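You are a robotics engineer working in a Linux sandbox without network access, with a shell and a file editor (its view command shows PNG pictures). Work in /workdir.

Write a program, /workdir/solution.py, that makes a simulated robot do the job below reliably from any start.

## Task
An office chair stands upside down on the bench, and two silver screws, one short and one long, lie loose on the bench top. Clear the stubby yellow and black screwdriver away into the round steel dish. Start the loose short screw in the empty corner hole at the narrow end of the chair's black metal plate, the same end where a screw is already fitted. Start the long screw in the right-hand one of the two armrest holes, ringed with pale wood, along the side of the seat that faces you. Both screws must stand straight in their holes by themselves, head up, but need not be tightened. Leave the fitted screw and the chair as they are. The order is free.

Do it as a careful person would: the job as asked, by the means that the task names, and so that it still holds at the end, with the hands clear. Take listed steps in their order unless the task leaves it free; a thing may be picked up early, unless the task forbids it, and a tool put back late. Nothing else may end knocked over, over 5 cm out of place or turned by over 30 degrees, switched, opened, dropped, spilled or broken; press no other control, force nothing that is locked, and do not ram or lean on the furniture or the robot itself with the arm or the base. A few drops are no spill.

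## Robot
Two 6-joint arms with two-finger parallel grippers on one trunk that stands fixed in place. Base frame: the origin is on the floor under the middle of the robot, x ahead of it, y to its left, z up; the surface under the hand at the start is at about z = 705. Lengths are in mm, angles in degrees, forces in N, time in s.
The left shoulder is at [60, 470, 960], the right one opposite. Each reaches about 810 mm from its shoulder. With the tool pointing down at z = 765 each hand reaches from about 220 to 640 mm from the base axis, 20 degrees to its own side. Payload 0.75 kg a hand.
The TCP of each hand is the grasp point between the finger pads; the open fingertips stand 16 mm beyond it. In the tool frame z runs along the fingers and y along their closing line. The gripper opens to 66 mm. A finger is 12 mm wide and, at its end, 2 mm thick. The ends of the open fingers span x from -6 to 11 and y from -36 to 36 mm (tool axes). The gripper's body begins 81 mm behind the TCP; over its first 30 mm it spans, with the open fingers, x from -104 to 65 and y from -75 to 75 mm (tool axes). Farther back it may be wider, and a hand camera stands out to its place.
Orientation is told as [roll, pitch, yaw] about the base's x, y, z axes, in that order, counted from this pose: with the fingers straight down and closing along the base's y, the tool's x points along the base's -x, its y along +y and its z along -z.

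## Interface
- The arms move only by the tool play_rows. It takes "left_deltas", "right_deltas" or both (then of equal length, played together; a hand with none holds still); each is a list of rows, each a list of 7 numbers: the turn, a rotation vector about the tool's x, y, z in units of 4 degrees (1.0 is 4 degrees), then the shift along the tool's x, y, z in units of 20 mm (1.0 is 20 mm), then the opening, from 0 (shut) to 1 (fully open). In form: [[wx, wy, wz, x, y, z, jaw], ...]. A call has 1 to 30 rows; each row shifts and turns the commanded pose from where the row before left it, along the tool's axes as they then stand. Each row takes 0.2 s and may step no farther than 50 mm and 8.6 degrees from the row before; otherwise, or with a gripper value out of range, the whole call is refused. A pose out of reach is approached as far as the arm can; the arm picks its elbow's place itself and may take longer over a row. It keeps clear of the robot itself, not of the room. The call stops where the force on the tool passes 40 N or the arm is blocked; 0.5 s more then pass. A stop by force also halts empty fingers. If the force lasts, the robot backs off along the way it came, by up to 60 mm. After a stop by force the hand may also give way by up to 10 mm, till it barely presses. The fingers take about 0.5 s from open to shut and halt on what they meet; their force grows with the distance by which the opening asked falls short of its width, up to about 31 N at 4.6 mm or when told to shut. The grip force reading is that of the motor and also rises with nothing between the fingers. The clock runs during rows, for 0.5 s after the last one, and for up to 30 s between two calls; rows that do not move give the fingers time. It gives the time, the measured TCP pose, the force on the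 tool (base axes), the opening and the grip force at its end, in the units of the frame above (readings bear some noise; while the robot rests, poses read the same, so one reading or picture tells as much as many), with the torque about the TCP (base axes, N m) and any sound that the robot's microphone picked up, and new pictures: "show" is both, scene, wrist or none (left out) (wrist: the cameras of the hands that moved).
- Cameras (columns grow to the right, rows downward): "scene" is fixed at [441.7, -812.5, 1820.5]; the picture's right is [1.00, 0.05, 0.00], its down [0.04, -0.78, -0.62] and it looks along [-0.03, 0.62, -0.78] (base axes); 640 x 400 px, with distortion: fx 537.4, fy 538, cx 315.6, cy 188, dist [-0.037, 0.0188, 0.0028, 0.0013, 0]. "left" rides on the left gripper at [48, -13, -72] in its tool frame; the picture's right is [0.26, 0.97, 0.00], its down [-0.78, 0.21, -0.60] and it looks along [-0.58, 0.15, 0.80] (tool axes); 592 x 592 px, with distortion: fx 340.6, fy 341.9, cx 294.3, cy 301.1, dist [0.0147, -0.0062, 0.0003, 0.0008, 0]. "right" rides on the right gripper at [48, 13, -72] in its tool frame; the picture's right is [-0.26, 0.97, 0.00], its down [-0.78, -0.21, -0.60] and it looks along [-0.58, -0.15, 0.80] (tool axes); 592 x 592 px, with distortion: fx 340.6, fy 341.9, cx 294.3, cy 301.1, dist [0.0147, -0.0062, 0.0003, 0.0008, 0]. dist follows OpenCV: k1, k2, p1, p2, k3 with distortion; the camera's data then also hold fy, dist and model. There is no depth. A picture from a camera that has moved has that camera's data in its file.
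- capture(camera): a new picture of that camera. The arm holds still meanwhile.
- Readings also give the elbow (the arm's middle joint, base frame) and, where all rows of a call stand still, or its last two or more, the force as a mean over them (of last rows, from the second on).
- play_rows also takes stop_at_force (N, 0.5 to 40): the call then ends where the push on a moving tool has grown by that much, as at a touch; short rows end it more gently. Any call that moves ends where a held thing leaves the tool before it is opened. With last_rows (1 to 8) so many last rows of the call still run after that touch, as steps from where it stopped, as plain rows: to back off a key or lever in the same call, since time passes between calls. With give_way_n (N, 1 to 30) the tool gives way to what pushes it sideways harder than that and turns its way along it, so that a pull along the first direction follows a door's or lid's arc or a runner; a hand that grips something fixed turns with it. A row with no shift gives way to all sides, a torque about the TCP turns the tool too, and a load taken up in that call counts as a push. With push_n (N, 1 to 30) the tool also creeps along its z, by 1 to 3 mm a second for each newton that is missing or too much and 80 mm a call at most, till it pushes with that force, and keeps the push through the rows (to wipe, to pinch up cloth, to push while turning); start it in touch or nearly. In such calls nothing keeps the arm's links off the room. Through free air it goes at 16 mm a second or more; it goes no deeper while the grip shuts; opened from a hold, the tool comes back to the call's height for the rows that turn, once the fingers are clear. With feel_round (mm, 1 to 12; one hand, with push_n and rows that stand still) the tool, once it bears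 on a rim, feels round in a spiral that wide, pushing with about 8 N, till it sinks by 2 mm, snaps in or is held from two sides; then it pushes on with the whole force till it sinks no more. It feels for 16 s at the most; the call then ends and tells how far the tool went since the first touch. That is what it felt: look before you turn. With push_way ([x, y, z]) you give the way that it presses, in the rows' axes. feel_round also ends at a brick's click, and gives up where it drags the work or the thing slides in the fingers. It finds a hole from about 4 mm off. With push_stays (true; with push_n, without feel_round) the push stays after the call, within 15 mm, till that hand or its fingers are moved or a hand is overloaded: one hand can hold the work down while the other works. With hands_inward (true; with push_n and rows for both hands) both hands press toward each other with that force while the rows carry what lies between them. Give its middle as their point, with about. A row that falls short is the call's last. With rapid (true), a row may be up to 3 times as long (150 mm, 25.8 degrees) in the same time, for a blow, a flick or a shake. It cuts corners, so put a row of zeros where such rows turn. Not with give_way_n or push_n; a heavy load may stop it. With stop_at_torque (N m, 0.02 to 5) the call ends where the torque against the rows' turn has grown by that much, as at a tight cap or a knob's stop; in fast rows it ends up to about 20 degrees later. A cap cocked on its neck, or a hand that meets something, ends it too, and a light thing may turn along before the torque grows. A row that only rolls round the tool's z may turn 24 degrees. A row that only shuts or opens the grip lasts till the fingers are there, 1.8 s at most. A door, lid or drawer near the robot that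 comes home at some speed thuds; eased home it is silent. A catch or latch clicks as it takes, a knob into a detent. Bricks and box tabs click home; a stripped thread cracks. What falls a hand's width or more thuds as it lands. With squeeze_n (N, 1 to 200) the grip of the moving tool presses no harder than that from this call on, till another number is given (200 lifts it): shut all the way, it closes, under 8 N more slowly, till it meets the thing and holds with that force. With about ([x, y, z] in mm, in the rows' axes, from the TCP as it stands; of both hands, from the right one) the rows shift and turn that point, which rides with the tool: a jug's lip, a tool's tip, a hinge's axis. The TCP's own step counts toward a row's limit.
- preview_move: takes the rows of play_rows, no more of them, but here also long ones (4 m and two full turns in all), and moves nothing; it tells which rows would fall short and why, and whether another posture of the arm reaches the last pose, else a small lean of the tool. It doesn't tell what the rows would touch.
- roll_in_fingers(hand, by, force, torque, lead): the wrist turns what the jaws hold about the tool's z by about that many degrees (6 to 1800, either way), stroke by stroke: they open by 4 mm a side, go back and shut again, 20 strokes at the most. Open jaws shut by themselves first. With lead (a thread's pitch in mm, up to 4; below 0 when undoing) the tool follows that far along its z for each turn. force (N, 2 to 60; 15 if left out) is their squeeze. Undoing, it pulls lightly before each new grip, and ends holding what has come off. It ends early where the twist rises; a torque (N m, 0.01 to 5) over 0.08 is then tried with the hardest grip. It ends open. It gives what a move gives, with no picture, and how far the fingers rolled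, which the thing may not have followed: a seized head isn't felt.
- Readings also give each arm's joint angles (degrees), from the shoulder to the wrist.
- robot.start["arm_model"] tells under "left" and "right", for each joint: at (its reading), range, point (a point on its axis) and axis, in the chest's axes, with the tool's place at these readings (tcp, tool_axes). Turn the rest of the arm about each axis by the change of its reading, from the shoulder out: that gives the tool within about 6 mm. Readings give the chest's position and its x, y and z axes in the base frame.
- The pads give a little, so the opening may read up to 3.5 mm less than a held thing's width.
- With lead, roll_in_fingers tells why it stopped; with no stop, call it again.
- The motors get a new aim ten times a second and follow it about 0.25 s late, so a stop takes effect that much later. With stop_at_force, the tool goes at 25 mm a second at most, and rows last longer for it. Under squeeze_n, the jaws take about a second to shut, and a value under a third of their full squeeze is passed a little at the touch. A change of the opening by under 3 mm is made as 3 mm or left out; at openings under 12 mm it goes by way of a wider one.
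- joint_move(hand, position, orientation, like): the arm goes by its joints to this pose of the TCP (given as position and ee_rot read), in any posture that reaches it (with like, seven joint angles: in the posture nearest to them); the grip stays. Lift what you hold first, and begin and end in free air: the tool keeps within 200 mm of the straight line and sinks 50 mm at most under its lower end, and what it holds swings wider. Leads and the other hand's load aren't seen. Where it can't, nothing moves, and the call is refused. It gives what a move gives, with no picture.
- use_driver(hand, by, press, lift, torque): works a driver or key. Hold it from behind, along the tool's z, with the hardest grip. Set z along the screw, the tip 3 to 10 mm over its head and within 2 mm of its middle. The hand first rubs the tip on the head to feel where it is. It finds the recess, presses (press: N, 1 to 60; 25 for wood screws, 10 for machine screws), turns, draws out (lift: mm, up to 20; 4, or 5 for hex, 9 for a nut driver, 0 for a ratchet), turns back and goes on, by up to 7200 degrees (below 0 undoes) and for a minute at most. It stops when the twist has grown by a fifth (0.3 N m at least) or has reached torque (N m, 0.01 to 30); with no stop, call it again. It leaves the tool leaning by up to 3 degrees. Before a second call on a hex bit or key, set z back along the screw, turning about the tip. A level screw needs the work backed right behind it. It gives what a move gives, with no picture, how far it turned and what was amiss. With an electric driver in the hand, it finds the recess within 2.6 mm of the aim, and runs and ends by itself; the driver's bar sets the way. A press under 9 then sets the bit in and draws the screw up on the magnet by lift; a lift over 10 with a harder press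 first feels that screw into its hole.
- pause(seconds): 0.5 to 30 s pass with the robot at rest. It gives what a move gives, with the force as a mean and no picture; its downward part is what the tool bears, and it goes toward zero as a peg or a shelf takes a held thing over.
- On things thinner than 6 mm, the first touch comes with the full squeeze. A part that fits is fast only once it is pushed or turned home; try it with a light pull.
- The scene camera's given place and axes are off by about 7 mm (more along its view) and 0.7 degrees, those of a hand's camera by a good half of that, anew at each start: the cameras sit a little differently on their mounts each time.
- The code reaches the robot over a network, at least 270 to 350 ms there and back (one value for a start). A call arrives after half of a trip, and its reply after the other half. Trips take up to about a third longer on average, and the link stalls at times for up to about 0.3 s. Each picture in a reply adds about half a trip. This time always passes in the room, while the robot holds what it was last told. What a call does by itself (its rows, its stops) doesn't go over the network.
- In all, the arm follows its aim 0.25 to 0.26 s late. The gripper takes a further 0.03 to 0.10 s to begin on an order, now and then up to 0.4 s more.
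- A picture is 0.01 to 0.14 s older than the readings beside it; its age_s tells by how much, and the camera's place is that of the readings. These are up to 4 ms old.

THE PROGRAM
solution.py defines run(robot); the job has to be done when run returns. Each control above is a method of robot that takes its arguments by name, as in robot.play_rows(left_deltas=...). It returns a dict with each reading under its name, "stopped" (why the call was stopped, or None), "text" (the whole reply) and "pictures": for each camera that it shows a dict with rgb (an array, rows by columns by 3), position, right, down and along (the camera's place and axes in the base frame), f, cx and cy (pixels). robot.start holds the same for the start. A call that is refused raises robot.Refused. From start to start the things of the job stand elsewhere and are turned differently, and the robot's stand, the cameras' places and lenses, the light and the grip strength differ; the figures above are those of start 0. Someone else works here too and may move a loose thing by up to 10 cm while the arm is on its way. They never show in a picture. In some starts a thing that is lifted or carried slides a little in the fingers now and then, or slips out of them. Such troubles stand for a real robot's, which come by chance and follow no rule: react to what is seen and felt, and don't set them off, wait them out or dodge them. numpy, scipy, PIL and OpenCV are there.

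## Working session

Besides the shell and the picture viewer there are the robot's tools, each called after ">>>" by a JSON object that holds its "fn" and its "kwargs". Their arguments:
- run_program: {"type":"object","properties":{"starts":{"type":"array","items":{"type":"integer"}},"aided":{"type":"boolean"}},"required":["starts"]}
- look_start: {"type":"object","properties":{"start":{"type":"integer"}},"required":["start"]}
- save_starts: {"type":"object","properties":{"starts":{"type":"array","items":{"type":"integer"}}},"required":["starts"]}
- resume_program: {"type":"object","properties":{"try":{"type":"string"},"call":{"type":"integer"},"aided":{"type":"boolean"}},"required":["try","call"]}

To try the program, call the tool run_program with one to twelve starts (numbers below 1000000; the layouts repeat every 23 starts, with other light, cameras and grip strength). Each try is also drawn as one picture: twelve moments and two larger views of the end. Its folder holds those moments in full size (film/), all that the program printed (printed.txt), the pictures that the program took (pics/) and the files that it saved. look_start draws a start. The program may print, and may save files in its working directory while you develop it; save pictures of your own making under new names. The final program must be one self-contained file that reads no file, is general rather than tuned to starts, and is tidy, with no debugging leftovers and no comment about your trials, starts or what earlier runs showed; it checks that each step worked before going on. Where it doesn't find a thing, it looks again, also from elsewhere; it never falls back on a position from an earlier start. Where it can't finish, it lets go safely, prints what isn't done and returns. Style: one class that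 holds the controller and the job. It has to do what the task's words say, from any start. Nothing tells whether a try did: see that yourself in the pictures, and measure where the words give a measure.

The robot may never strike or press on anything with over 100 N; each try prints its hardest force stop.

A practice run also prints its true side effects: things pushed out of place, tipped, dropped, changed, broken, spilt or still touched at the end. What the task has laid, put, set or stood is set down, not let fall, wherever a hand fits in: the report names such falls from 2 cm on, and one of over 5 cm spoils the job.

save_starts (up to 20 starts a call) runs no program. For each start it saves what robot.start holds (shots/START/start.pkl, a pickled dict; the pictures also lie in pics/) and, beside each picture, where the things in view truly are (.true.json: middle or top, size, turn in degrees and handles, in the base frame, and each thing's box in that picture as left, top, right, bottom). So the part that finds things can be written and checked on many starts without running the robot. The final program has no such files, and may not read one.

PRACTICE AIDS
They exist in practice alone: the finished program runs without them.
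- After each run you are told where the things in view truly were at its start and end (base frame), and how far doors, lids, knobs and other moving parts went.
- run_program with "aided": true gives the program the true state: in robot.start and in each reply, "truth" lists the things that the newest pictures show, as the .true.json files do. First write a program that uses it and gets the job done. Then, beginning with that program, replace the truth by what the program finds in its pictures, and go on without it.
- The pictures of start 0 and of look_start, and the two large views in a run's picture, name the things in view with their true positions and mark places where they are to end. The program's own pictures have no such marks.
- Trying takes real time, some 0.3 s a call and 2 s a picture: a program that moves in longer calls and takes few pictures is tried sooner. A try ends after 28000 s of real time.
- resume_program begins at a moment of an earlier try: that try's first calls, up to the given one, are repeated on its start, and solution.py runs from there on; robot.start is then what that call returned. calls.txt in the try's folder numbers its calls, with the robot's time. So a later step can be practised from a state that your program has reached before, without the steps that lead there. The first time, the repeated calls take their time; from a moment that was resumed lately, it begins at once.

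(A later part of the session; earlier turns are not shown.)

```bash
cd /workdir && wc -l parts/*.py && cat parts/00_head.py parts/10_kin.py parts/20_motion.py
```

```text
  155 parts/00_head.py
   61 parts/10_kin.py
  112 parts/20_motion.py
  123 parts/30_plan.py
  120 parts/40_cam.py
  282 parts/50_find.py
  260 parts/60_steps.py
  233 parts/70_screws.py
 1346 total
"""Puts the stubby screwdriver into the dish and starts two screws in an upturned office chair.

Lengths are in mm and angles in degrees. A pose is a place and a matrix whose columns are the tool's axes.
"""
from itertools import product
from types import SimpleNamespace as Record

import cv2
import numpy as np
from scipy import ndimage
from scipy.optimize import least_squares
from scipy.spatial.transform import Rotation

HANDS = ('left', 'right')
OTHER = {'left': 'right', 'right': 'left'}
JOINTS = [0, 1, 3, 4, 5, 6]                  # the readings that belong to real joints
UP = np.array([0., 0., 1.])
TOOL_DOWN = np.diag([-1., 1., -1.])          # the tool's axes at roll = pitch = yaw = 0
FULL_OPENING = 66.
SLAB_FRONT, SLAB_TOP = 165., 835.            # the plate that carries the robot's shoulders
BENCH_HEIGHT = 705.                          # as told; measured before anything is touched
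HEADROOM = 45.                               # kept over the bench and the seat while travelling
LEVEL_DOUBT = 12.                            # how far from its expected height a top may be felt
FINE_STEP = .8                               # by which a held screw is lowered
RISE = 85.                                   # from how high a hand comes straight down on its work

# Balls that cover a hand, as x, y, z (tool axes) and radius.
HAND_BALLS = np.array([[0, 0, -150, 42], [0, 45, -97, 30], [0, -45, -97, 30], [30, 0, -97, 35], [-40, 0, -105, 35],
                       [-78, 0, -92, 36], [48, 0, -72, 22], [0, 28, -55, 24], [0, -28, -55, 24], [0, 0, -15, 18]], float)
# Corners of a finger, with y counted from its pad.
FINGER = np.array([[-2, 0, 16], [9, 0, 16], [-2, 2, 16], [9, 2, 16], [-10, 0, -60], [29, 0, -50], [30, 36, -50], [-10, 36, -60]])
FINGER_END = FINGER[:2].mean(0)

# The chair's build, in its own axes: the origin is the foot of its column on the upturned face of the seat,
# x runs across the seat away from the robot and y toward the plate's narrow end.
SEAT_THICKNESS = 80.
SEAT_MIDDLE, SEAT_HALF_SIDE = np.array([0, 25.]), np.array([250, 235.])
ARMREST_HOLES = np.array([[-190, -38, 0], [-172, 92, 0], [178, 88, 0], [190, -38, 0.]])    # the near right one first
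PLATE_HOLE = np.array([-59, 107, 3.])
BLACK_SPOTS = np.array([[-20, -30, 0], [-15, 10, 0], [20, -60, 0], [-60, -90, 0], [-252, -90, 0], [-243, 20, 0.]])
CLOTH_SPOTS = np.array([[-90, 0, 0], [-130, 90, 0], [-150, -130, 0], [0, -155, 0], [-150, 25, 0.]])
HANDY_SPOTS = np.array(list(product((-150, -130, -110), (0, 25, 50, 75), [0.])))    # bare cloth to lay a screw on
# Rods that cover its housing, knob and column, and one leg of the star with its castor: both ends and a radius.
CHAIR_RODS = np.array([[0, -50, 10, 0, 45, 10, 42], [0, -64, 22, 0, -82, 90, 32], [0, 0, 0, 0, 0, 330, 30.]])
LEG_RODS = np.array([[0, 0, 305, 300, 0, 343, 12], [295, 0, 360, 295, 0, 392, 22.]])
LEG_BERTH = 18.                              # added to the legs' radii, as their place is known only roughly

SCREW_LENGTHS = {'short screw': 26., 'long screw': 34.}
HOLES = {'short screw': PLATE_HOLE, 'long screw': ARMREST_HOLES[0]}
PLATE_THICKNESS, SLOT_RADIUS, SLOT_STRETCH = 3., 4., 3.
BORE_RADIUS, NUT_RADIUS, BORE_DEPTH, BORE_TURN = 3.5, 5.3, 5., -12.
SLANT = 34.                                  # a screw is taken with the fingers leaning this far toward its tip
FULL_LEAN, REST_LEAN = 14., 3.5              # how far a screw can lean in its hole, and at what angle it is left to rest
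MOST_LEAN = 6.5                              # a screw that leans by more than this is straightened
SHANK_RADIUS, HEAD_RADIUS, HEAD_HEIGHT = 3., 6.5, 4.
HANDLE_RADIUS, BELLY = 15.5, 20.             # the screwdriver's handle is thickest this far behind its middle
DISH_RADIUS, DISH_HEIGHT, FLOOR_RADIUS, DISH_FLOOR = 69., 26., 56.5, 5.

# Postures to look round from: the wrist's place, and the tool's azimuth, tilt and roll.
OUTLOOKS = [((140, 210, 1240), 50, 10), ((140, 210, 1240), 22, 12), ((140, 210, 1240), -5, 8), ((200, 210, 1120), 20, 10, -40),
            ((190, 210, 1020), 10, 35, -90), ((190, 210, 1020), 25, 40)]
MORE_OUTLOOKS = [((150, 300, 1240), 40, 12), ((150, 130, 1240), 5, 12), ((150, 130, 1240), 65, 12), ((180, 210, 1100), -15, 20)]


def unit(v):
    v = np.asarray(v, float)
    return v / np.linalg.norm(v, axis=-1, keepdims=True)


def length(v):
    return np.linalg.norm(v, axis=-1)


def wrap(angle):
    return (np.asarray(angle) + 180) % 360 - 180


def bearing(v):
    v = np.asarray(v)
    return np.degrees(np.arctan2(v[..., 1], v[..., 0]))


def rotation(vector):
    return Rotation.from_rotvec(vector, degrees=True).as_matrix()


def rotation_vector(matrix):
    return Rotation.from_matrix(matrix).as_rotvec(degrees=True)


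def about_x(angle):
    return rotation(np.multiply.outer(angle, [1., 0., 0.]))


def about_y(angle):
    return rotation(np.multiply.outer(angle, [0., 1., 0.]))


def about_z(angle):
    return rotation(np.multiply.outer(angle, UP))


def heading(angle):
    return about_z(angle)[..., 0]


def leaning(azimuth, tilt, roll=0.):
    """Tool axes for fingers that lean from straight down toward an azimuth; at roll 0 the camera trails."""
    return about_z(azimuth) @ about_y(180 - np.asarray(tilt)) @ about_z(roll)


def combinations(*choices):
    """One array per list of choices, together holding every combination."""
    return np.array(list(product(*choices)), float).T


def disc_mean(picture, outer, inner=0.):
    """The mean round every pixel over a disc or a ring; the radii are in pixels."""
    distance = np.hypot(*np.ogrid[-int(outer) - 1:int(outer) + 2, -int(outer) - 1:int(outer) + 2])
    weights = np.clip(outer + .5 - distance, 0, 1) * (np.clip(distance - inner + .5, 0, 1) if inner else 1)
    return cv2.filter2D(picture, -1, weights / weights.sum())


def peak(scores):
    return np.unravel_index(np.argmax(scores), scores.shape)


def sample(picture, spots):
    """A picture's values at (column, row) spots, blended between its pixels."""
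    return ndimage.map_coordinates(picture, [spots[..., 1], spots[..., 0]], order=1, mode='nearest')


class ChairJob:
    """The controller of both arms, and the job."""

    def __init__(self, robot):
        self.robot = robot
        self.random = np.random.default_rng(0)
        self.sift = cv2.SIFT_create(1200, contrastThreshold=.015)
        self.arms = {hand: self.build_arm(hand) for hand in HANDS}
        self.views, self.matches = [], []
        self.bench = BENCH_HEIGHT
        self.chair = self.bare_bench = None
        self.last_seen = {}                  # where the loose things were, by name
        self.holes = {}
        self.obstacles = {}                  # upright cylinders to keep clear of, by name: the middle of the top and a radius
        self.taken_from = None               # the pose in which the thing in the hand was picked up
        self.working = None                  # the one hand that isn't parked
        self.take_readings(robot.start)
        for hand, arm in self.arms.items():
            picture = robot.start['pictures'][hand]
            place, axes = self.pose(hand)
            arm.camera_place = (picture['position'] - place) @ axes
            arm.camera_axes = rotation(rotation_vector(axes.T @ np.c_[picture['right'], picture['down'], picture['along']]))

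    # ------------------------------------------------------------------ kinematics

    def build_arm(self, hand):
        start = self.robot.start
        model = start['arm_model'][hand]
        points = np.array(model['point'])
        upper = points[3] - points[1]
        azimuth = -np.sign(points[1, 1]) * model['at'][0]
        return Record(sign=-np.sign(points[1, 1]), shoulder=start['chest position'] + points[1],
                      upper=length(upper), fore=length(points[5] - points[3]), hand=length(model['tcp'] - points[5]),
                      bend=np.degrees(np.arctan2(upper @ heading(azimuth), upper[2])) - model['at'][1],
                      limits=np.array(model['range'])[JOINTS].T,
                      errors=np.zeros(12),            # of the six joint readings, the camera's place and its axes
                      command=np.array(start[hand + '_joint angles'])[JOINTS] - [0, .5, 0, 0, 0, 0],
                      jaw=1., joints=None)

    def chain(self, hand, joints):
        """Elbow, wrist, TCP and tool axes for one or many sets of joint angles."""
        arm, q = self.arms[hand], np.asarray(joints, float).T
        plane = about_z(arm.sign * q[0])
        elbow = arm.shoulder + (plane @ about_y(q[1] + arm.bend))[..., 2] * arm.upper
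        forearm = plane @ about_y(q[1] + q[2])
        wrist = elbow + forearm[..., 2] * arm.fore
        axes = forearm @ about_z(arm.sign * q[3]) @ about_y(q[4]) @ about_z(arm.sign * q[5])
        return elbow, wrist, wrist + axes[..., 2] * arm.hand, axes

    def joints_for(self, hand, place, axes):
        """Joint angles for one or many poses; a pose out of reach gives a stretched elbow."""
        arm = self.arms[hand]
        wrist = place - axes[..., 2] * arm.hand - arm.shoulder
        span, a, b = length(wrist), arm.upper, arm.fore
        elbow, rise, inner = np.degrees(np.arccos(np.clip(
            [(span ** 2 - a * a - b * b) / (2 * a * b), wrist[..., 2] / span, (span ** 2 + a * a - b * b) / (2 * a * span)],
            -1, 1)))
        rest = (about_z(bearing(wrist)) @ about_y(rise - inner + elbow)).swapaxes(-1, -2) @ axes
        return np.stack([arm.sign * bearing(wrist), rise - inner - arm.bend, elbow + arm.bend,
                         arm.sign * bearing(rest[..., 2]), np.degrees(np.arccos(np.clip(rest[..., 2, 2], -1, 1))),
                         arm.sign * bearing(rest[..., 2, :] * [-1, 1, 0])], axis=-1)

    def take_readings(self, reply):
        """Keeps a reply; the joint angles are refined by the pose, which is told more finely."""
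        self.reply = reply
        for hand, arm in self.arms.items():
            told = np.array(reply[hand + '_joint angles'])[JOINTS]
            axes = Rotation.from_euler('xyz', reply[hand + '_ee_rot'], degrees=True).as_matrix() @ TOOL_DOWN
            fine = self.joints_for(hand, np.array(reply[hand + '_position']), axes)
            arm.joints = fine if np.abs(fine - told).max() < .5 else told

    def joints(self, hand):
        return self.arms[hand].joints + self.arms[hand].errors[:6]

    def pose(self, hand):
        return self.chain(hand, self.joints(hand))[2:]

    def where(self, hand, point):
        place, axes = self.pose(hand)
        return place + axes @ point

    def width(self, hand):
        return self.reply[hand + '_width']

    # ------------------------------------------------------------------ moving

    def play(self, hand, rows, **options):
        """Plays rows of any number; tells whether all of them ran."""
        for first in range(0, len(rows), 30):
            self.take_readings(self.robot.play_rows(**{hand + '_deltas': rows[first:first + 30]}, **options))
            if self.reply['stopped']:
                self.arms[hand].command = self.arms[hand].joints
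                return False
        return True

    def still_row(self, hand):
        return [0.] * 6 + [self.arms[hand].jaw]

    def rows_between(self, hand, start, goal):
        """The rows that take the command straight from one posture to another."""
        (place, next_place), (axes, next_axes) = self.chain(hand, np.array([start, goal]))[2:]
        turn, shift = rotation_vector(axes.T @ next_axes), next_place - place
        count = int(max(length(shift) / 48, length(turn) / 8.4)) + 1
        return [np.r_[turn / count / 4, shift @ axes @ rotation(turn * part / count) / count / 20, self.arms[hand].jaw].tolist()
                for part in range(count)]

    def slack(self, hand, joints):
        """How far the command has to be behind or ahead of each joint before friction and weight let it move."""
        reach = length((self.chain(hand, joints)[1] - self.arms[hand].shoulder)[:2])
        return np.array([-.15, -1.3 - reach / 700, -.5, -.1, -.3, -.1]), np.array([.15, .5, .4, .1, .2, .1])

    def follow(self, hand, path):
        """Moves through a list of joint angles, leading each joint by its slack; tells whether the arm arrived."""
        arm = self.arms[hand]
        begin = last = arm.joints
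        lead, rows = arm.command - arm.joints, []
        for joints in np.asarray(path) - arm.errors[:6]:
            behind, ahead = self.slack(hand, joints)
            command = last + lead
            lead = np.where(joints - last > .03, ahead, np.where(joints - last < -.03, behind, lead))
            rows += self.rows_between(hand, command, joints + lead)
            last = joints
        if not self.play(hand, rows + [self.still_row(hand)]):
            return False
        left_over = np.clip(last + lead - arm.joints, *self.slack(hand, arm.joints))
        arm.command = arm.joints + np.where(np.abs(arm.joints - begin) > .2, lead, left_over)
        return np.abs(arm.joints - last).max() < 4

    def line_to(self, hand, place, axes=None, step=20.):
        """Moves straight to a pose, by so many mm a row."""
        start, start_axes = self.pose(hand)
        turn = np.zeros(3) if axes is None else rotation_vector(start_axes.T @ axes)
        count = int(max(length(place - start) / step, length(turn) / 5)) + 1
        parts = np.arange(1, count + 1)[:, None] / count
        path = self.joints_for(hand, start + (place - start) * parts, start_axes @ rotation(turn * parts))
        return self.follow(hand, path)

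    def nudge(self, hand, offset, point, slacken=False):
        """Moves a point of the tool a little, sideways by the wrist and up or down by the shoulder; the other joints go slack.

        The arm ignores a very small change of its aim, so the rows go by way of a slightly higher one.
        """
        arm, fine = self.arms[hand], np.eye(6)[[1, 3, 4, 5]] / 100
        places, axes = self.chain(hand, self.joints(hand) + np.r_[np.zeros((1, 6)), fine])[2:]
        shifts = (places + axes @ point)[1:] - self.where(hand, point)
        effect = np.c_[shifts[1:, :2], rotation_vector(axes[2:] @ axes[0].T) / 10]
        behind, ahead = arm.joints + self.slack(hand, arm.joints)
        aim = np.r_[arm.command[0], behind[1] if offset[2] > 0 else max(arm.command[1], ahead[1] - .3), arm.command[2:]]
        if slacken:
            aim[[0, 2]] = arm.joints[[0, 2]]
        aim += np.r_[offset[2] / shifts[0, 2], np.linalg.lstsq(effect.T, np.r_[offset[:2], 0, 0, 0])[0]] @ fine
        higher = aim + 3 / shifts[0, 2] * fine[0]
        rows = self.rows_between(hand, arm.command, higher) + self.rows_between(hand, higher, aim)
        arm.command = aim
        return self.play(hand, rows)

    def lift(self, hand, height):
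        return self.line_to(hand, self.pose(hand)[0] + height * UP, step=12)

    def sink(self, hand, place, doubt, point, leeway, step):
        """Lowers a point of the tool on a place till the tool bears on something, at most by the doubt under the place.

        Every new aim shakes the hand a little, so none is given while the shoulder is creeping down of itself and
        the point is bound to land within the leeway. Returns where the point has come to rest, or None if stopped.
        """
        heights, lowest, pressed = [np.inf] * 2, np.inf, 0.
        for count in range(90):
            spot = self.where(hand, point)
            reach = spot - self.arms[hand].shoulder
            height, way = spot[2] - place[2], np.cross(np.cross(UP, reach), reach)
            heights.append(height)
            if height < lowest - .3:
                lowest, pressed = height, 0.
            if height < -doubt or pressed > (3 if height < doubt else 8):
                break
            miss = (place - spot + way * height / way[2])[:2]
            astray = height > 1 and length(miss) > leeway + height / 20 and pressed < 1.5
            down = step * (height > 5 or heights[-3] - height < step / 2)
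            pressed += down
            if not (astray or down):
                self.play(hand, [self.still_row(hand)])
            elif not self.nudge(hand, np.r_[.8 * miss * astray, -down], point, count == 0):
                return None
        return self.where(hand, point)

    def come_down(self, hand, place, axes, doubt, point=np.zeros(3), leeway=1., step=1.5):
        """Goes to just above a place, and sinks from there."""
        arrived = self.line_to(hand, place + (doubt + 5) * UP - axes @ point, axes, step=10)
        return self.sink(hand, place, doubt, point, leeway, step) if arrived else None

    def set_jaws(self, hand, opening):
        """Opens or shuts the fingers and returns the opening at which they have come to rest."""
        self.arms[hand].jaw = float(opening / FULL_OPENING)
        self.play(hand, [self.still_row(hand)] * 4)
        return self.width(hand)
```

```bash
cd /workdir && cat parts/70_screws.py
```

```text
    # ------------------------------------------------------------------ starting the screws

    @staticmethod
    def upright(axes, hold):
        """The nearest tool axes with which the held screw stands head up."""
        return rotation(np.degrees(np.cross(axes @ hold.axis, UP))) @ axes

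    def slanted_grasps(self, screw, grips, directions):
        """The poses that take a screw by its head with the shank standing out ahead of the fingers, in the camera's sight."""
        axes = self.grasp_axes(directions, SLANT, 0., 180.)
        return self.grasp_places(grips, axes, grips[..., 2] - (screw.grip - screw.place)[2], screw.opening), axes

    def plan_insertions(self, name):
        """For each hand that can set a screw in its hole, the best pose, with the hold that a slanted grasp gives.

        If a leg of the chair is in the way of both, the berth that the legs are given is narrowed.
        """
        hole, screw = self.holes[name], self.lying_screw(name, np.zeros(3), 0.)
        hold = self.hold_of(screw, *self.slanted_grasps(screw, screw.grip, 0.))
        azimuths = np.arange(-120., 121, 2)
        axes = self.upright(leaning(azimuths, 85 - SLANT), hold)
        places = hole.place - hole.depth * UP - axes @ hold.tip
        for self.chair.berth in LEG_BERTH, LEG_BERTH / 2, 0.:
            plans = [self.choose(hand, places, axes, np.abs(azimuths - bearing(hole.place - arm.shoulder)) / 30, 60.)
                     for hand, arm in self.arms.items()]
            plans = sorted(filter(None, plans), key=lambda plan: plan.cost)
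            if plans:
                return [plan for plan in plans if plan.cost < plans[0].cost + 3]
        raise RuntimeError('no hand reaches its hole')

    def lay_handy(self, screw, plans):
        """Lays a screw on bare bench or cloth, turned so that a hand which reaches its hole can take it at a slant.

        If no hand gets it to such a place, it is laid where one of those hands can at least take it over.
        """
        spots = np.vstack([self.random.permutation(self.bare_bench)[:400], self.on_chair(HANDY_SPOTS)])
        for name, place in self.last_seen.items():
            spots = spots[length(spots - place) > {'dish': DISH_RADIUS + 45, screw.name: 0}.get(name, 65)]
        index, directions = combinations(range(len(spots)), range(0, 360, 15))
        floors = spots[index.astype(int)]
        grips = floors + (screw.grip - screw.place)[2] * UP
        slanted = [self.slanted_grasps(screw, grips, directions + turn) for turn in (-10, 10)]
        straight = self.grasp_axes(directions, 0., 0., 0.)
        cost = np.min([plan.cost + np.minimum(np.max([self.rate(plan.hand, *grasps, RISE) for grasps in slanted], axis=0),
                                              self.rate(plan.hand, floors + 16 * UP, straight, RISE) + 12) for plan in plans], axis=0)
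        good = np.isfinite(cost)
        take, leave = self.plan_transfer(screw, grips[good], directions[good], (cost + length(grips - screw.grip) / 200)[good])
        if self.pick_up(screw, take) and self.carry(leave):
            self.lay_down(leave, screw)

    def take_screw(self, name):
        """Takes a lying screw at a slant, if need be after laying it handier; returns the plan for that hand and the hold."""
        plans = self.plan_insertions(name)
        for _ in range(3):
            self.obstacles['dish'] = self.locate('dish').place + (DISH_FLOOR + 2 * HANDLE_RADIUS) * UP, DISH_RADIUS
            screw = self.locate(name)
            for plan in plans:
                take = self.choose(plan.hand, *self.slanted_grasps(screw, screw.grip[None], np.array([screw.heading])), np.zeros(1))
                if take and take.cost < 4:
                    return plan, self.pick_up(screw, take)
            self.lay_handy(screw, plans)
        return None, None

    def hover(self, plan, hold, spot):
        """Holds the screw upright with its tip at a spot, and returns a picture from there.

        Pictures from several heights tell how it sits in the fingers; more are taken if the newest disagrees.
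        """
        hand = plan.hand
        for rise in (18, 9, 0, 13, 5, 0)[2 * bool(hold.tips):]:
            axes = self.upright(plan.axes, hold)
            self.line_to(hand, spot + rise * UP - axes @ hold.tip, axes, step=10)
            view = self.photograph(hand)
            place, axes = self.pose(hand)
            fit = self.fit_upright_screw(hold.name, view, place + axes @ hold.tip, axes @ hold.axis)
            tip, clarity = self.find_tip(view, fit.tip, fit.axis)
            if fit.score > .08 and clarity > .3:
                hold.tips.append((tip - place) @ axes)
                hold.tip = np.median(hold.tips[-3:], axis=0) if len(hold.tips) > 2 else hold.tip
                hold.axis = unit(hold.axis * [1, 0, 1] - hold.tip * [0, 1, 0] / SCREW_LENGTHS[hold.name])
                if rise == 0 and len(hold.tips) > 2 and length(hold.tips[-1] - hold.tip) < .6:
                    break
        return view

    def steer_over(self, hand, target):
        """Moves the tool to a target beside it by small steps, bearing down so that a screw in its hole isn't lifted out."""
        for _ in range(30):
            place, axes = self.pose(hand)
            error = target - place
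            step = error[:2] * min(.7, 1 / length(error[:2]))
            rising = error[2] < -.5 or (error[2] < .5 and step @ axes[:2, 2] > .3)
            if (length(error[:2]) < .6 and error[2] > -.7) or not self.nudge(hand, np.r_[step, -1.2 * rising], np.zeros(3)):
                break

    def set_in(self, plan, hold):
        """Brings the held screw's tip into its hole and down to the bottom; tells whether it is there.

        The tip first touches down short of the hole, which tells how far along the line of sight the hole is; this is
        done again if the screw shifts in the fingers. Then the tip is set lightly on the likeliest place that hasn't
        been tried yet, again and again, till it sinks.
        """
        hand, hole = plan.hand, self.holes[hold.name]
        forward = heading(bearing(plan.axes[:, 2]))
        guesses = self.random.normal(0, [.9, .45, 0], (600, 3)) @ about_z(bearing(forward)).T
        top = None
        first_tip = gauged_tip = hold.tip
        for _ in range(16):
            view = self.hover(plan, hold, hole.place + 14 * UP - 7 * forward * (top is None))
            if not self.still_held() or len(hold.tips) < 3 or abs((hold.tip - first_tip) @ hold.axis) > 4:
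                return False
            sight = self.find_hole(hold.name, view, hole.place, 10)
            if not sight:
                continue
            if top is None or abs((hold.tip - gauged_tip) @ hold.axis) > .7:
                tip = self.come_down(hand, sight.place - 7 * forward, self.upright(plan.axes, hold), 6, hold.tip, 3., FINE_STEP)
                if tip is not None and abs(tip[2] - sight.place[2]) < 7:
                    hole.place = sight.place + sight.way * (tip[2] - sight.place[2]) / sight.way[2]
                    top, gauged_tip = hole.place[2], hold.tip
            else:
                hole.place = sight.place
                aim = guesses[np.exp(-4 * length(guesses - guesses[:, None]) ** 2).sum(1).argmax()]
                self.line_to(hand, self.pose(hand)[0] + hole.place + 8 * UP + 2 * forward - self.where(hand, hold.tip), step=10)
                tip = self.sink(hand, hole.place + aim - HOLES[hold.name][2] * UP, BORE_DEPTH + 1, hold.tip, .3, FINE_STEP)
                if tip is None:
                    continue
                if tip[2] < top - hole.depth + 1.5:
                    plan.place, plan.axes = self.pose(hand)
                    plan.place = plan.place + (hole.place + aim - tip) * [1, 1, 0]
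                    return True
                guesses = guesses[length((guesses + hole.place - tip)[:, :2]) > self.random.uniform(0, .7, len(guesses))]
            self.nudge(hand, 6 * UP, hold.tip)
        return False

    def let_go(self, name, pose):
        """Opens the fingers on a screw that they would hold upright at this pose, and draws them back from it."""
        hand, hole = pose.hand, self.holes[name]
        self.set_jaws(hand, 20)
        self.set_jaws(hand, 36)
        place, axes = self.pose(hand)
        self.line_to(hand, place - 20 * axes[:, 2] + 20 * UP, step=8)
        self.withdraw(hand)
        hole.stood, self.last_seen[name] = pose, hole.place
        self.obstacles[name] = hole.place + (SCREW_LENGTHS[name] - hole.depth) * UP, 2 * HEAD_RADIUS

    def inspect(self, name):
        """The axis of the screw that stands in this hole, as the looks that found the hole show it; None if none stands there."""
        hole, axis = self.holes[name], UP
        looks = sorted(hole.looks, key=lambda look: look.hand != self.working)
        views = [(self.photograph(look.hand), look.place) for look in looks if self.travel(look.hand, look.posture)]
        for _ in range(2):
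            fits = [self.fit_upright_screw(name, view, mouth - hole.depth * axis, axis, hole.depth) for view, mouth in views]
            fits = [fit for fit in fits if fit.score > .08]
            if len(fits) < 2:
                return None
            leans = np.tan(np.radians([fit.lean for fit in fits]))
            axis = unit(axis + np.linalg.lstsq(np.array([fit.across for fit in fits]), leans, rcond=.1)[0])
        return axis if np.median([np.hypot(fit.aside, fit.raised) for fit in fits]) < 3 else None

    def insert(self, name):
        """Fetches a lying screw and leaves it in its hole, or else lays it back."""
        plan, hold = self.take_screw(name)
        if hold and self.carry(plan):
            if self.set_in(plan, hold):
                self.let_go(name, plan)
            elif self.taken_from:
                self.put_back()

    def straighten(self, name, axis):
        """Takes a leaning screw by its head again and stands it up.

        A loose screw hardly balances on its tip. So it is first leant right over, which moves the tip to the far
        side of the hole, and then swung back to just past upright, where it rests on the wall.
        """
        pose, reach = self.holes[name].stood, SCREW_LENGTHS[name] - HEAD_HEIGHT / 2
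        hand, forward, lean = pose.hand, heading(bearing(pose.axes[:, 2])), axis * [reach, reach, 0]
        if not self.travel(hand, pose.entry):
            return
        self.set_jaws(hand, 36)
        place = self.come_down(hand, pose.place + lean + UP, pose.axes, 0, step=FINE_STEP)
        if place is not None:
            self.set_jaws(hand, 0)
            upright = place - lean
            upright += np.cross(UP, forward) * ((pose.place - upright) @ np.cross(UP, forward))
            walls = self.chair.heading + BORE_TURN
            corner = heading(walls + 45 + 90 * ((bearing(axis) - walls) // 90))
            for angle in FULL_LEAN, -REST_LEAN:
                self.steer_over(hand, upright + corner * reach * np.radians(angle))
        self.let_go(name, pose)

    def start_screw(self, name):
        """Stands a screw in its hole, and sees that it stands straight there by itself."""
        if name not in self.holes:
            self.holes[name] = self.locate_hole(name)
        for _ in range(8):
            axis = self.holes[name].stood and self.inspect(name)
            if axis is not None and length(axis[:2]) < np.sin(np.radians(MOST_LEAN)):
                return
            self.obstacles.pop(name, None)
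            if axis is None:
                self.holes[name].stood = None
                self.insert(name)
            else:
                self.straighten(name, axis)
        raise RuntimeError('it would not stand straight in its hole')

    # ------------------------------------------------------------------ the job

    def attempt(self, step, *arguments):
        """Runs a step; if it fails, lays down what the hand holds and returns the reason."""
        try:
            step(*arguments)
        except (RuntimeError, self.robot.Refused) as reason:
            if self.taken_from and step != self.put_back:
                self.attempt(self.put_back)
            return reason
        return None

    def work(self):
        """Does each part of the job, goes over them all again to see that they still hold, and parks the hands."""
        failure = self.attempt(self.survey)
        if failure:
            print(f'Nothing is done: {failure}.')
            return
        parts = {'The screwdriver is not in the dish': (self.clear_driver,)}
        parts.update({f'The {name} is not started': (self.start_screw, name) for name in SCREW_LENGTHS})
        for _ in range(2):
            failures = {undone: self.attempt(*part) for undone, part in parts.items()}
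        self.attempt(self.travel, self.working, self.parked(self.working))
        print('\n'.join(f'{undone}: {failure}.' for undone, failure in failures.items() if failure) or 'The job is done.')


def run(robot):
    ChairJob(robot).work()
```

```bash
cd /workdir && cat parts/30_plan.py parts/40_cam.py
```

```text
    # ------------------------------------------------------------------ keeping clear

    def balls(self, hand, joints):
        """Middles and radii of balls that cover the arm, for one or many sets of joint angles."""
        arm, q = self.arms[hand], np.asarray(joints).T
        elbow, wrist, place, axes = self.chain(hand, joints)
        corner = arm.shoulder + (about_z(arm.sign * q[0]) @ about_y(q[1]))[..., 2] * 285
        middles = [arm.shoulder + (corner - arm.shoulder) * part for part in (.45, .6, .75, .88, 1)]
        middles += [elbow + (wrist - elbow) * part for part in np.linspace(0, 1, 8)]
        middles += [place + axes @ ball[:3] for ball in HAND_BALLS]
        return np.stack(middles, axis=-2), np.r_[[28] * 3, 36, 42, 50, 36, [28] * 3, [38] * 3, HAND_BALLS[:, 3]]

    def fit(self, hand, joints):
        """Whether postures lie within the joints' ranges, with the elbow and the wrist not stretched out."""
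        low, high = self.arms[hand].limits
        return ((joints > low + 4) & (joints < high - 4)).all(-1) & (np.abs(joints[..., 2] - 103) < 60) & (joints[..., 4] > 12)

    def clearance(self, hand, joints, headroom=0.):
        """The least distance from the arm to the room and to the robot, whose other arm is parked.

        The bench and the seat count as higher by the headroom, for what lies on them and what the hand holds.
        """
        points, radii = self.balls(hand, joints)
        x, z = points[..., 0], points[..., 2]
        others, other_radii = self.balls(OTHER[hand], self.parked(OTHER[hand]))
        gaps = [z - self.bench - headroom, np.hypot(np.maximum(x - SLAB_FRONT, 0), np.maximum(z - SLAB_TOP, 0)) - 5,
                length(points[..., :2]) - 45, (length(points[..., None, :] - others) - other_radii).min(-1) - 10,
                self.chair_distance(points, headroom)]
        gaps += [np.hypot(np.maximum(length(points[..., :2] - top[:2]) - radius, 0), np.maximum(z - top[2], 0))
                 for top, radius in self.obstacles.values()]
        return np.where(self.fit(hand, joints), (np.min(gaps, axis=0) - radii).min(-1), -100)

    def chair_distance(self, points, headroom=0.):
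        """The distance to the chair; as long as it hasn't been found, to wherever it could be."""
        if self.chair is None:
            x, z = points[..., 0], points[..., 2] - self.bench
            return np.minimum(np.maximum(290 - x, 375 - z), np.minimum(430 - x, z - 130))
        local = (points - self.chair.place) @ self.chair.axes
        beside = length(np.maximum(np.abs(local[..., :2] - SEAT_MIDDLE) - SEAT_HALF_SIDE + 60, 0)) - 60
        above = local[..., 2] - headroom
        seat = np.where(beside < 0, above, np.hypot(beside, np.maximum(above, 0)))
        starts, runs = self.chair.rods[:, :3], self.chair.rods[:, 3:6] - self.chair.rods[:, :3]
        offsets = local[..., None, :] - starts
        parts = np.clip((offsets * runs).sum(-1) / (runs * runs).sum(-1), 0, 1)
        radii = self.chair.rods[:, 6] + self.chair.berth * (np.arange(len(runs)) >= len(CHAIR_RODS))
        return np.minimum(seat, (length(offsets - parts[..., None] * runs) - radii).min(-1))

    def way_is_free(self, hand, start, goal, margin):
        count = int(np.abs((goal - start) * [3, 3, 2.5, 1.2, 1.2, .8]).max() / 5) + 2
        return self.clearance(hand, np.linspace(start, goal, count)[1:], HEADROOM).min() >= margin

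    def route(self, hand, goal, margin):
        """Postures that lead to the goal by free straight moves of the joints, or None."""
        start = self.joints(hand)
        margin = min(margin, self.clearance(hand, np.array([start, goal]), HEADROOM).min() - 1)
        if self.way_is_free(hand, start, goal, margin):
            return [goal]
        between = start + (goal - start) * self.random.random((2000, 6))
        between[::2, 1:3] += (self.parked(hand)[1:3] - between[::2, 1:3]) * self.random.random((1000, 1))
        stops = self.random.normal(between, self.random.uniform(.1, 1.2, (2000, 1)) * [20, 25, 25, 40, 30, 40])
        stops = stops[self.clearance(hand, stops, HEADROOM) > margin + 3]
        from_start, to_goal = [], []
        for stop in stops[np.argsort(self.effort(stops - start) + self.effort(stops - goal))][:400]:
            leaves, arrives = self.way_is_free(hand, start, stop, margin), self.way_is_free(hand, stop, goal, margin)
            if leaves and arrives:
                return [stop, goal]
            from_start += [stop] * bool(leaves)
            to_goal += [stop] * bool(arrives)
        for first, second in sorted(product(from_start[:30], to_goal[:30]), key=lambda two: self.effort(two[0] - two[1])):
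            if self.way_is_free(hand, first, second, margin):
                return [first, second, goal]
        return None

    @staticmethod
    def effort(change):
        return length(change * [2, 2, 2, 1, 1, .6])

    def travel(self, hand, goal):
        """Moves to a posture round all that is in the way; tells whether the arm arrived."""
        if self.working == OTHER[hand] and not self.travel(self.working, self.parked(self.working)):
            return False
        self.working = hand
        stops = self.route(hand, goal, 20) or self.route(hand, goal, 10)
        if stops is None:
            return False
        path = [self.joints(hand)]
        for stop in stops:
            count = int(np.abs((stop - path[-1]) / [3, 3, 4, 6, 6, 7]).max()) + 2
            path += list(np.linspace(path[-1], stop, count)[1:]) + [stop]
        return self.follow(hand, path[1:])

    def drawn_back(self, hand, wrist, azimuth, tilt, roll=0.):
        """The posture with the wrist at a place on its own side; azimuth and roll count toward the other arm."""
        arm = self.arms[hand]
        axes = leaning(arm.sign * azimuth, tilt, arm.sign * roll)
        return self.joints_for(hand, np.multiply(wrist, [1, -arm.sign, 1]) + axes[:, 2] * arm.hand, axes)

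    def parked(self, hand):
        return self.drawn_back(hand, (110, 300, 1230), 75, 0)

    def rate(self, hand, places, axes, rise):
        """How awkward poses are to which the hand comes down by the rise: infinitely, if out of reach or too near something."""
        work, entry = self.joints_for(hand, places, axes), self.joints_for(hand, places + rise * UP, axes)
        fit = self.fit(hand, work) & self.fit(hand, entry) & (np.abs(work - entry).max(-1) < 70)
        room = np.zeros(len(work))
        if fit.any():
            room[fit] = np.minimum(self.clearance(hand, work[fit]) + 8, self.clearance(hand, entry[fit], HEADROOM))
        cost = np.maximum(65 - work[:, 2], 0) / 8 + np.maximum(30 - work[:, 4], 0) / 8 + np.maximum(30 - room, 0) / 6
        return np.where(room > 13, cost, np.inf)

    def choose(self, hand, places, axes, cost, rise=RISE):
        """The best of many poses that the hand can get to, with the posture from which it comes down; None if there is none."""
        best = Record(cost=np.inf)
        for some in np.array_split(np.argsort(cost), len(cost) // 600 + 1):
            if cost[some].min(initial=np.inf) >= best.cost:
                break
            total = cost[some] + self.rate(hand, places[some], axes[some], rise)
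            if total.min() < best.cost:
                index = some[total.argmin()]
                best = Record(hand=hand, place=places[index], axes=axes[index], cost=total.min(),
                              entry=self.joints_for(hand, places[index] + rise * UP, axes[index]))
        return best if np.isfinite(best.cost) else None

    # ------------------------------------------------------------------ pictures and self-calibration

    def photograph(self, hand):
        self.play(hand, [self.still_row(hand)], show='wrist')
        return self.view_from(hand, self.reply['pictures'][hand])

    def view_from(self, hand, picture):
        lens = np.array([[picture['f'], 0, picture['cx']], [0, picture['fy'], picture['cy']], [0, 0, 1]])
        return Record(hand=hand, joints=self.arms[hand].joints, width=self.width(hand), rgb=picture['rgb'],
                      shade=np.log(cv2.GaussianBlur(np.float32(picture['rgb'][..., 0]), (0, 0), .6) + 25),
                      lens=lens, distortion=np.array(picture['dist'], float))

    def camera(self, hand, joints, errors=None):
        """The place and axes of a hand's camera at these joint readings."""
        arm = self.arms[hand]
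        errors = arm.errors if errors is None else errors
        place, axes = self.chain(hand, joints + errors[:6])[2:]
        return place + axes @ (arm.camera_place + errors[6:9]), axes @ rotation(errors[9:]) @ arm.camera_axes

    def pixels(self, view, points):
        """Where points of the room lie in a picture; far outside it if they are behind the camera."""
        place, axes = self.camera(view.hand, view.joints)
        local = (points - place) @ axes
        x, y = np.moveaxis(np.clip(local[..., :2] / np.maximum(local[..., 2:], 1e-3), -5, 5), -1, 0)
        k1, k2, p1, p2 = view.distortion[:4]
        square = np.minimum(x * x + y * y, 2)
        gain = 1 + k1 * square + k2 * square ** 2
        bent = np.stack([x * gain + 2 * p1 * x * y + p2 * (square + 2 * x * x),
                         y * gain + 2 * p2 * x * y + p1 * (square + 2 * y * y)], axis=-1)
        return bent * np.diag(view.lens)[:2] + view.lens[:2, 2]

    def free_sight(self, view, margin):
        """A mask of the pixels that the hand's own fingers don't hide."""
        mask = np.ones(view.rgb.shape[:2], np.uint8)
        place, axes = self.chain(view.hand, view.joints + self.arms[view.hand].errors[:6])[2:]
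        for side in (-1, 1):
            corners = (FINGER + [0, view.width / 2, 0]) * [1, side, 1]
            outline = cv2.convexHull(self.pixels(view, place + corners @ axes.T).astype(np.int32))
            cv2.fillPoly(mask, [outline], 0)
            cv2.polylines(mask, [outline], True, 0, 2 * margin + 1)
        return mask

    def from_above(self, view, middle, reach, grain):
        """A picture redrawn as a map of the level square round a point, and a mask of what it really shows."""
        points = self.grid(middle, reach, grain)
        spots = self.pixels(view, points).astype(np.float32)
        seen = cv2.remap(self.free_sight(view, 5), spots, None, cv2.INTER_NEAREST)
        return cv2.remap(view.rgb, spots, None, cv2.INTER_LINEAR, borderMode=cv2.BORDER_REPLICATE).astype(np.float32), seen > 0

    def mosaic(self, views, middle, reach, grain):
        """The points of a level square, and their colour as most pictures show it, with 1 for a middling grey."""
        points = self.grid(middle, reach, grain)
        layers = []
        for view in views:
            picture, seen = self.from_above(view, middle, reach, grain)
            seen &= unit(self.camera(view.hand, view.joints)[0] - points)[..., 2] > .3
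            grey = np.percentile(view.rgb[self.free_sight(view, 5) > 0], 30, axis=0) + 5
            layers.append(np.where(seen[..., None], (picture + 5) / np.float32(grey), np.inf))
        layers = np.sort(layers, axis=0)
        count = np.isfinite(layers).sum(0, keepdims=True)
        halves = [np.take_along_axis(layers, np.maximum(index, 0), 0)[0] for index in ((count - 1) // 2, count // 2)]
        return points, np.where(count[0] > 0, np.mean(halves, axis=0), 1)

    @staticmethod
    def grid(middle, reach, grain):
        steps = np.arange(-round(reach / grain), round(reach / grain) + 1) * grain
        return middle + np.stack(np.broadcast_arrays(steps[:, None], steps, 0), axis=-1)

    def remember(self, view):
        """Adds a picture to those that calibrate the arms, with the spots that it shares with earlier ones."""
        grey = cv2.GaussianBlur(cv2.cvtColor(view.rgb, cv2.COLOR_RGB2GRAY), (0, 0), .8)
        spots, looks = self.sift.detectAndCompute(cv2.createCLAHE(3, (4, 4)).apply(grey), self.free_sight(view, 25))
        if len(spots) < 20:
            return view
        flat = cv2.undistortPoints(np.array([[spot.pt] for spot in spots]), view.lens, view.distortion)[:, 0]
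        view.rays = np.c_[flat, np.ones(len(flat))]
        view.looks = np.sqrt(looks / looks.sum(1, keepdims=True))
        for index, earlier in enumerate(self.views):
            likeness = view.looks @ earlier.looks.T
            here, there = np.arange(len(likeness)), likeness.argmax(1)
            second, best = np.partition(likeness, -2)[:, -2:].T
            good = (likeness.argmax(0)[there] == here) & (1 - best < .64 * (1 - second))
            good &= length(view.rays - earlier.rays[there]) > .01
            if good.sum() >= 12:
                one, two = view.rays[good], earlier.rays[there[good]]
                agree = cv2.findEssentialMat(one[:, :2], two[:, :2], np.eye(3), cv2.RANSAC, .999, .004)[1]
                if agree is not None and agree.sum() >= 10:
                    kept = self.random.permutation(np.flatnonzero(agree))[:60]
                    self.matches += [(len(self.views), index, *one[k], *two[k]) for k in kept]
        self.views.append(view)
        return view

    def match_rays(self, errors):
        """Origins and directions of the two rays of every shared spot, for these errors of both arms."""
        places, axes = np.zeros((len(self.views), 3)), np.zeros((len(self.views), 3, 3))
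        for hand, arm_errors in zip(HANDS, errors.reshape(2, 12)):
            own = [index for index, view in enumerate(self.views) if view.hand == hand]
            places[own], axes[own] = self.camera(hand, np.array([self.views[k].joints for k in own]), arm_errors)
        table = self.match_table
        return [(places[index], unit(np.einsum('nij,nj->ni', axes[index], rays)))
                for index, rays in ((table[:, 0].astype(int), table[:, 2:5]), (table[:, 1].astype(int), table[:, 5:]))]

    def calibrate(self):
        """Finds the errors of the joint readings and camera mounts that make the rays to each shared spot meet."""
        self.match_table = np.array(self.matches)
        expected = np.tile([.7, .7, .7, 1.5, 2.5, 1.5, 5, 5, 5, .4, .4, .4], 2)

        def misses(errors, tolerance):
            (place, one), (other_place, two) = self.match_rays(errors)
            base = unit(other_place - place)
            normal = np.cross(base, one)
            miss = 340 * (normal * two).sum(1) / np.hypot(length(normal), length(np.cross(base, two)) + 1e-3)
            return np.r_[np.sign(miss) * np.sqrt(np.log1p((miss / tolerance) ** 2)), errors / expected]

        errors = np.concatenate([arm.errors for arm in self.arms.values()])
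        for tolerance in (1,) if errors.any() else (20, 4, 1):
            errors = least_squares(misses, errors, x_scale=expected, args=(tolerance,), ftol=1e-5, max_nfev=25).x
        for arm, arm_errors in zip(self.arms.values(), errors.reshape(2, 12)):
            arm.errors = arm_errors
```

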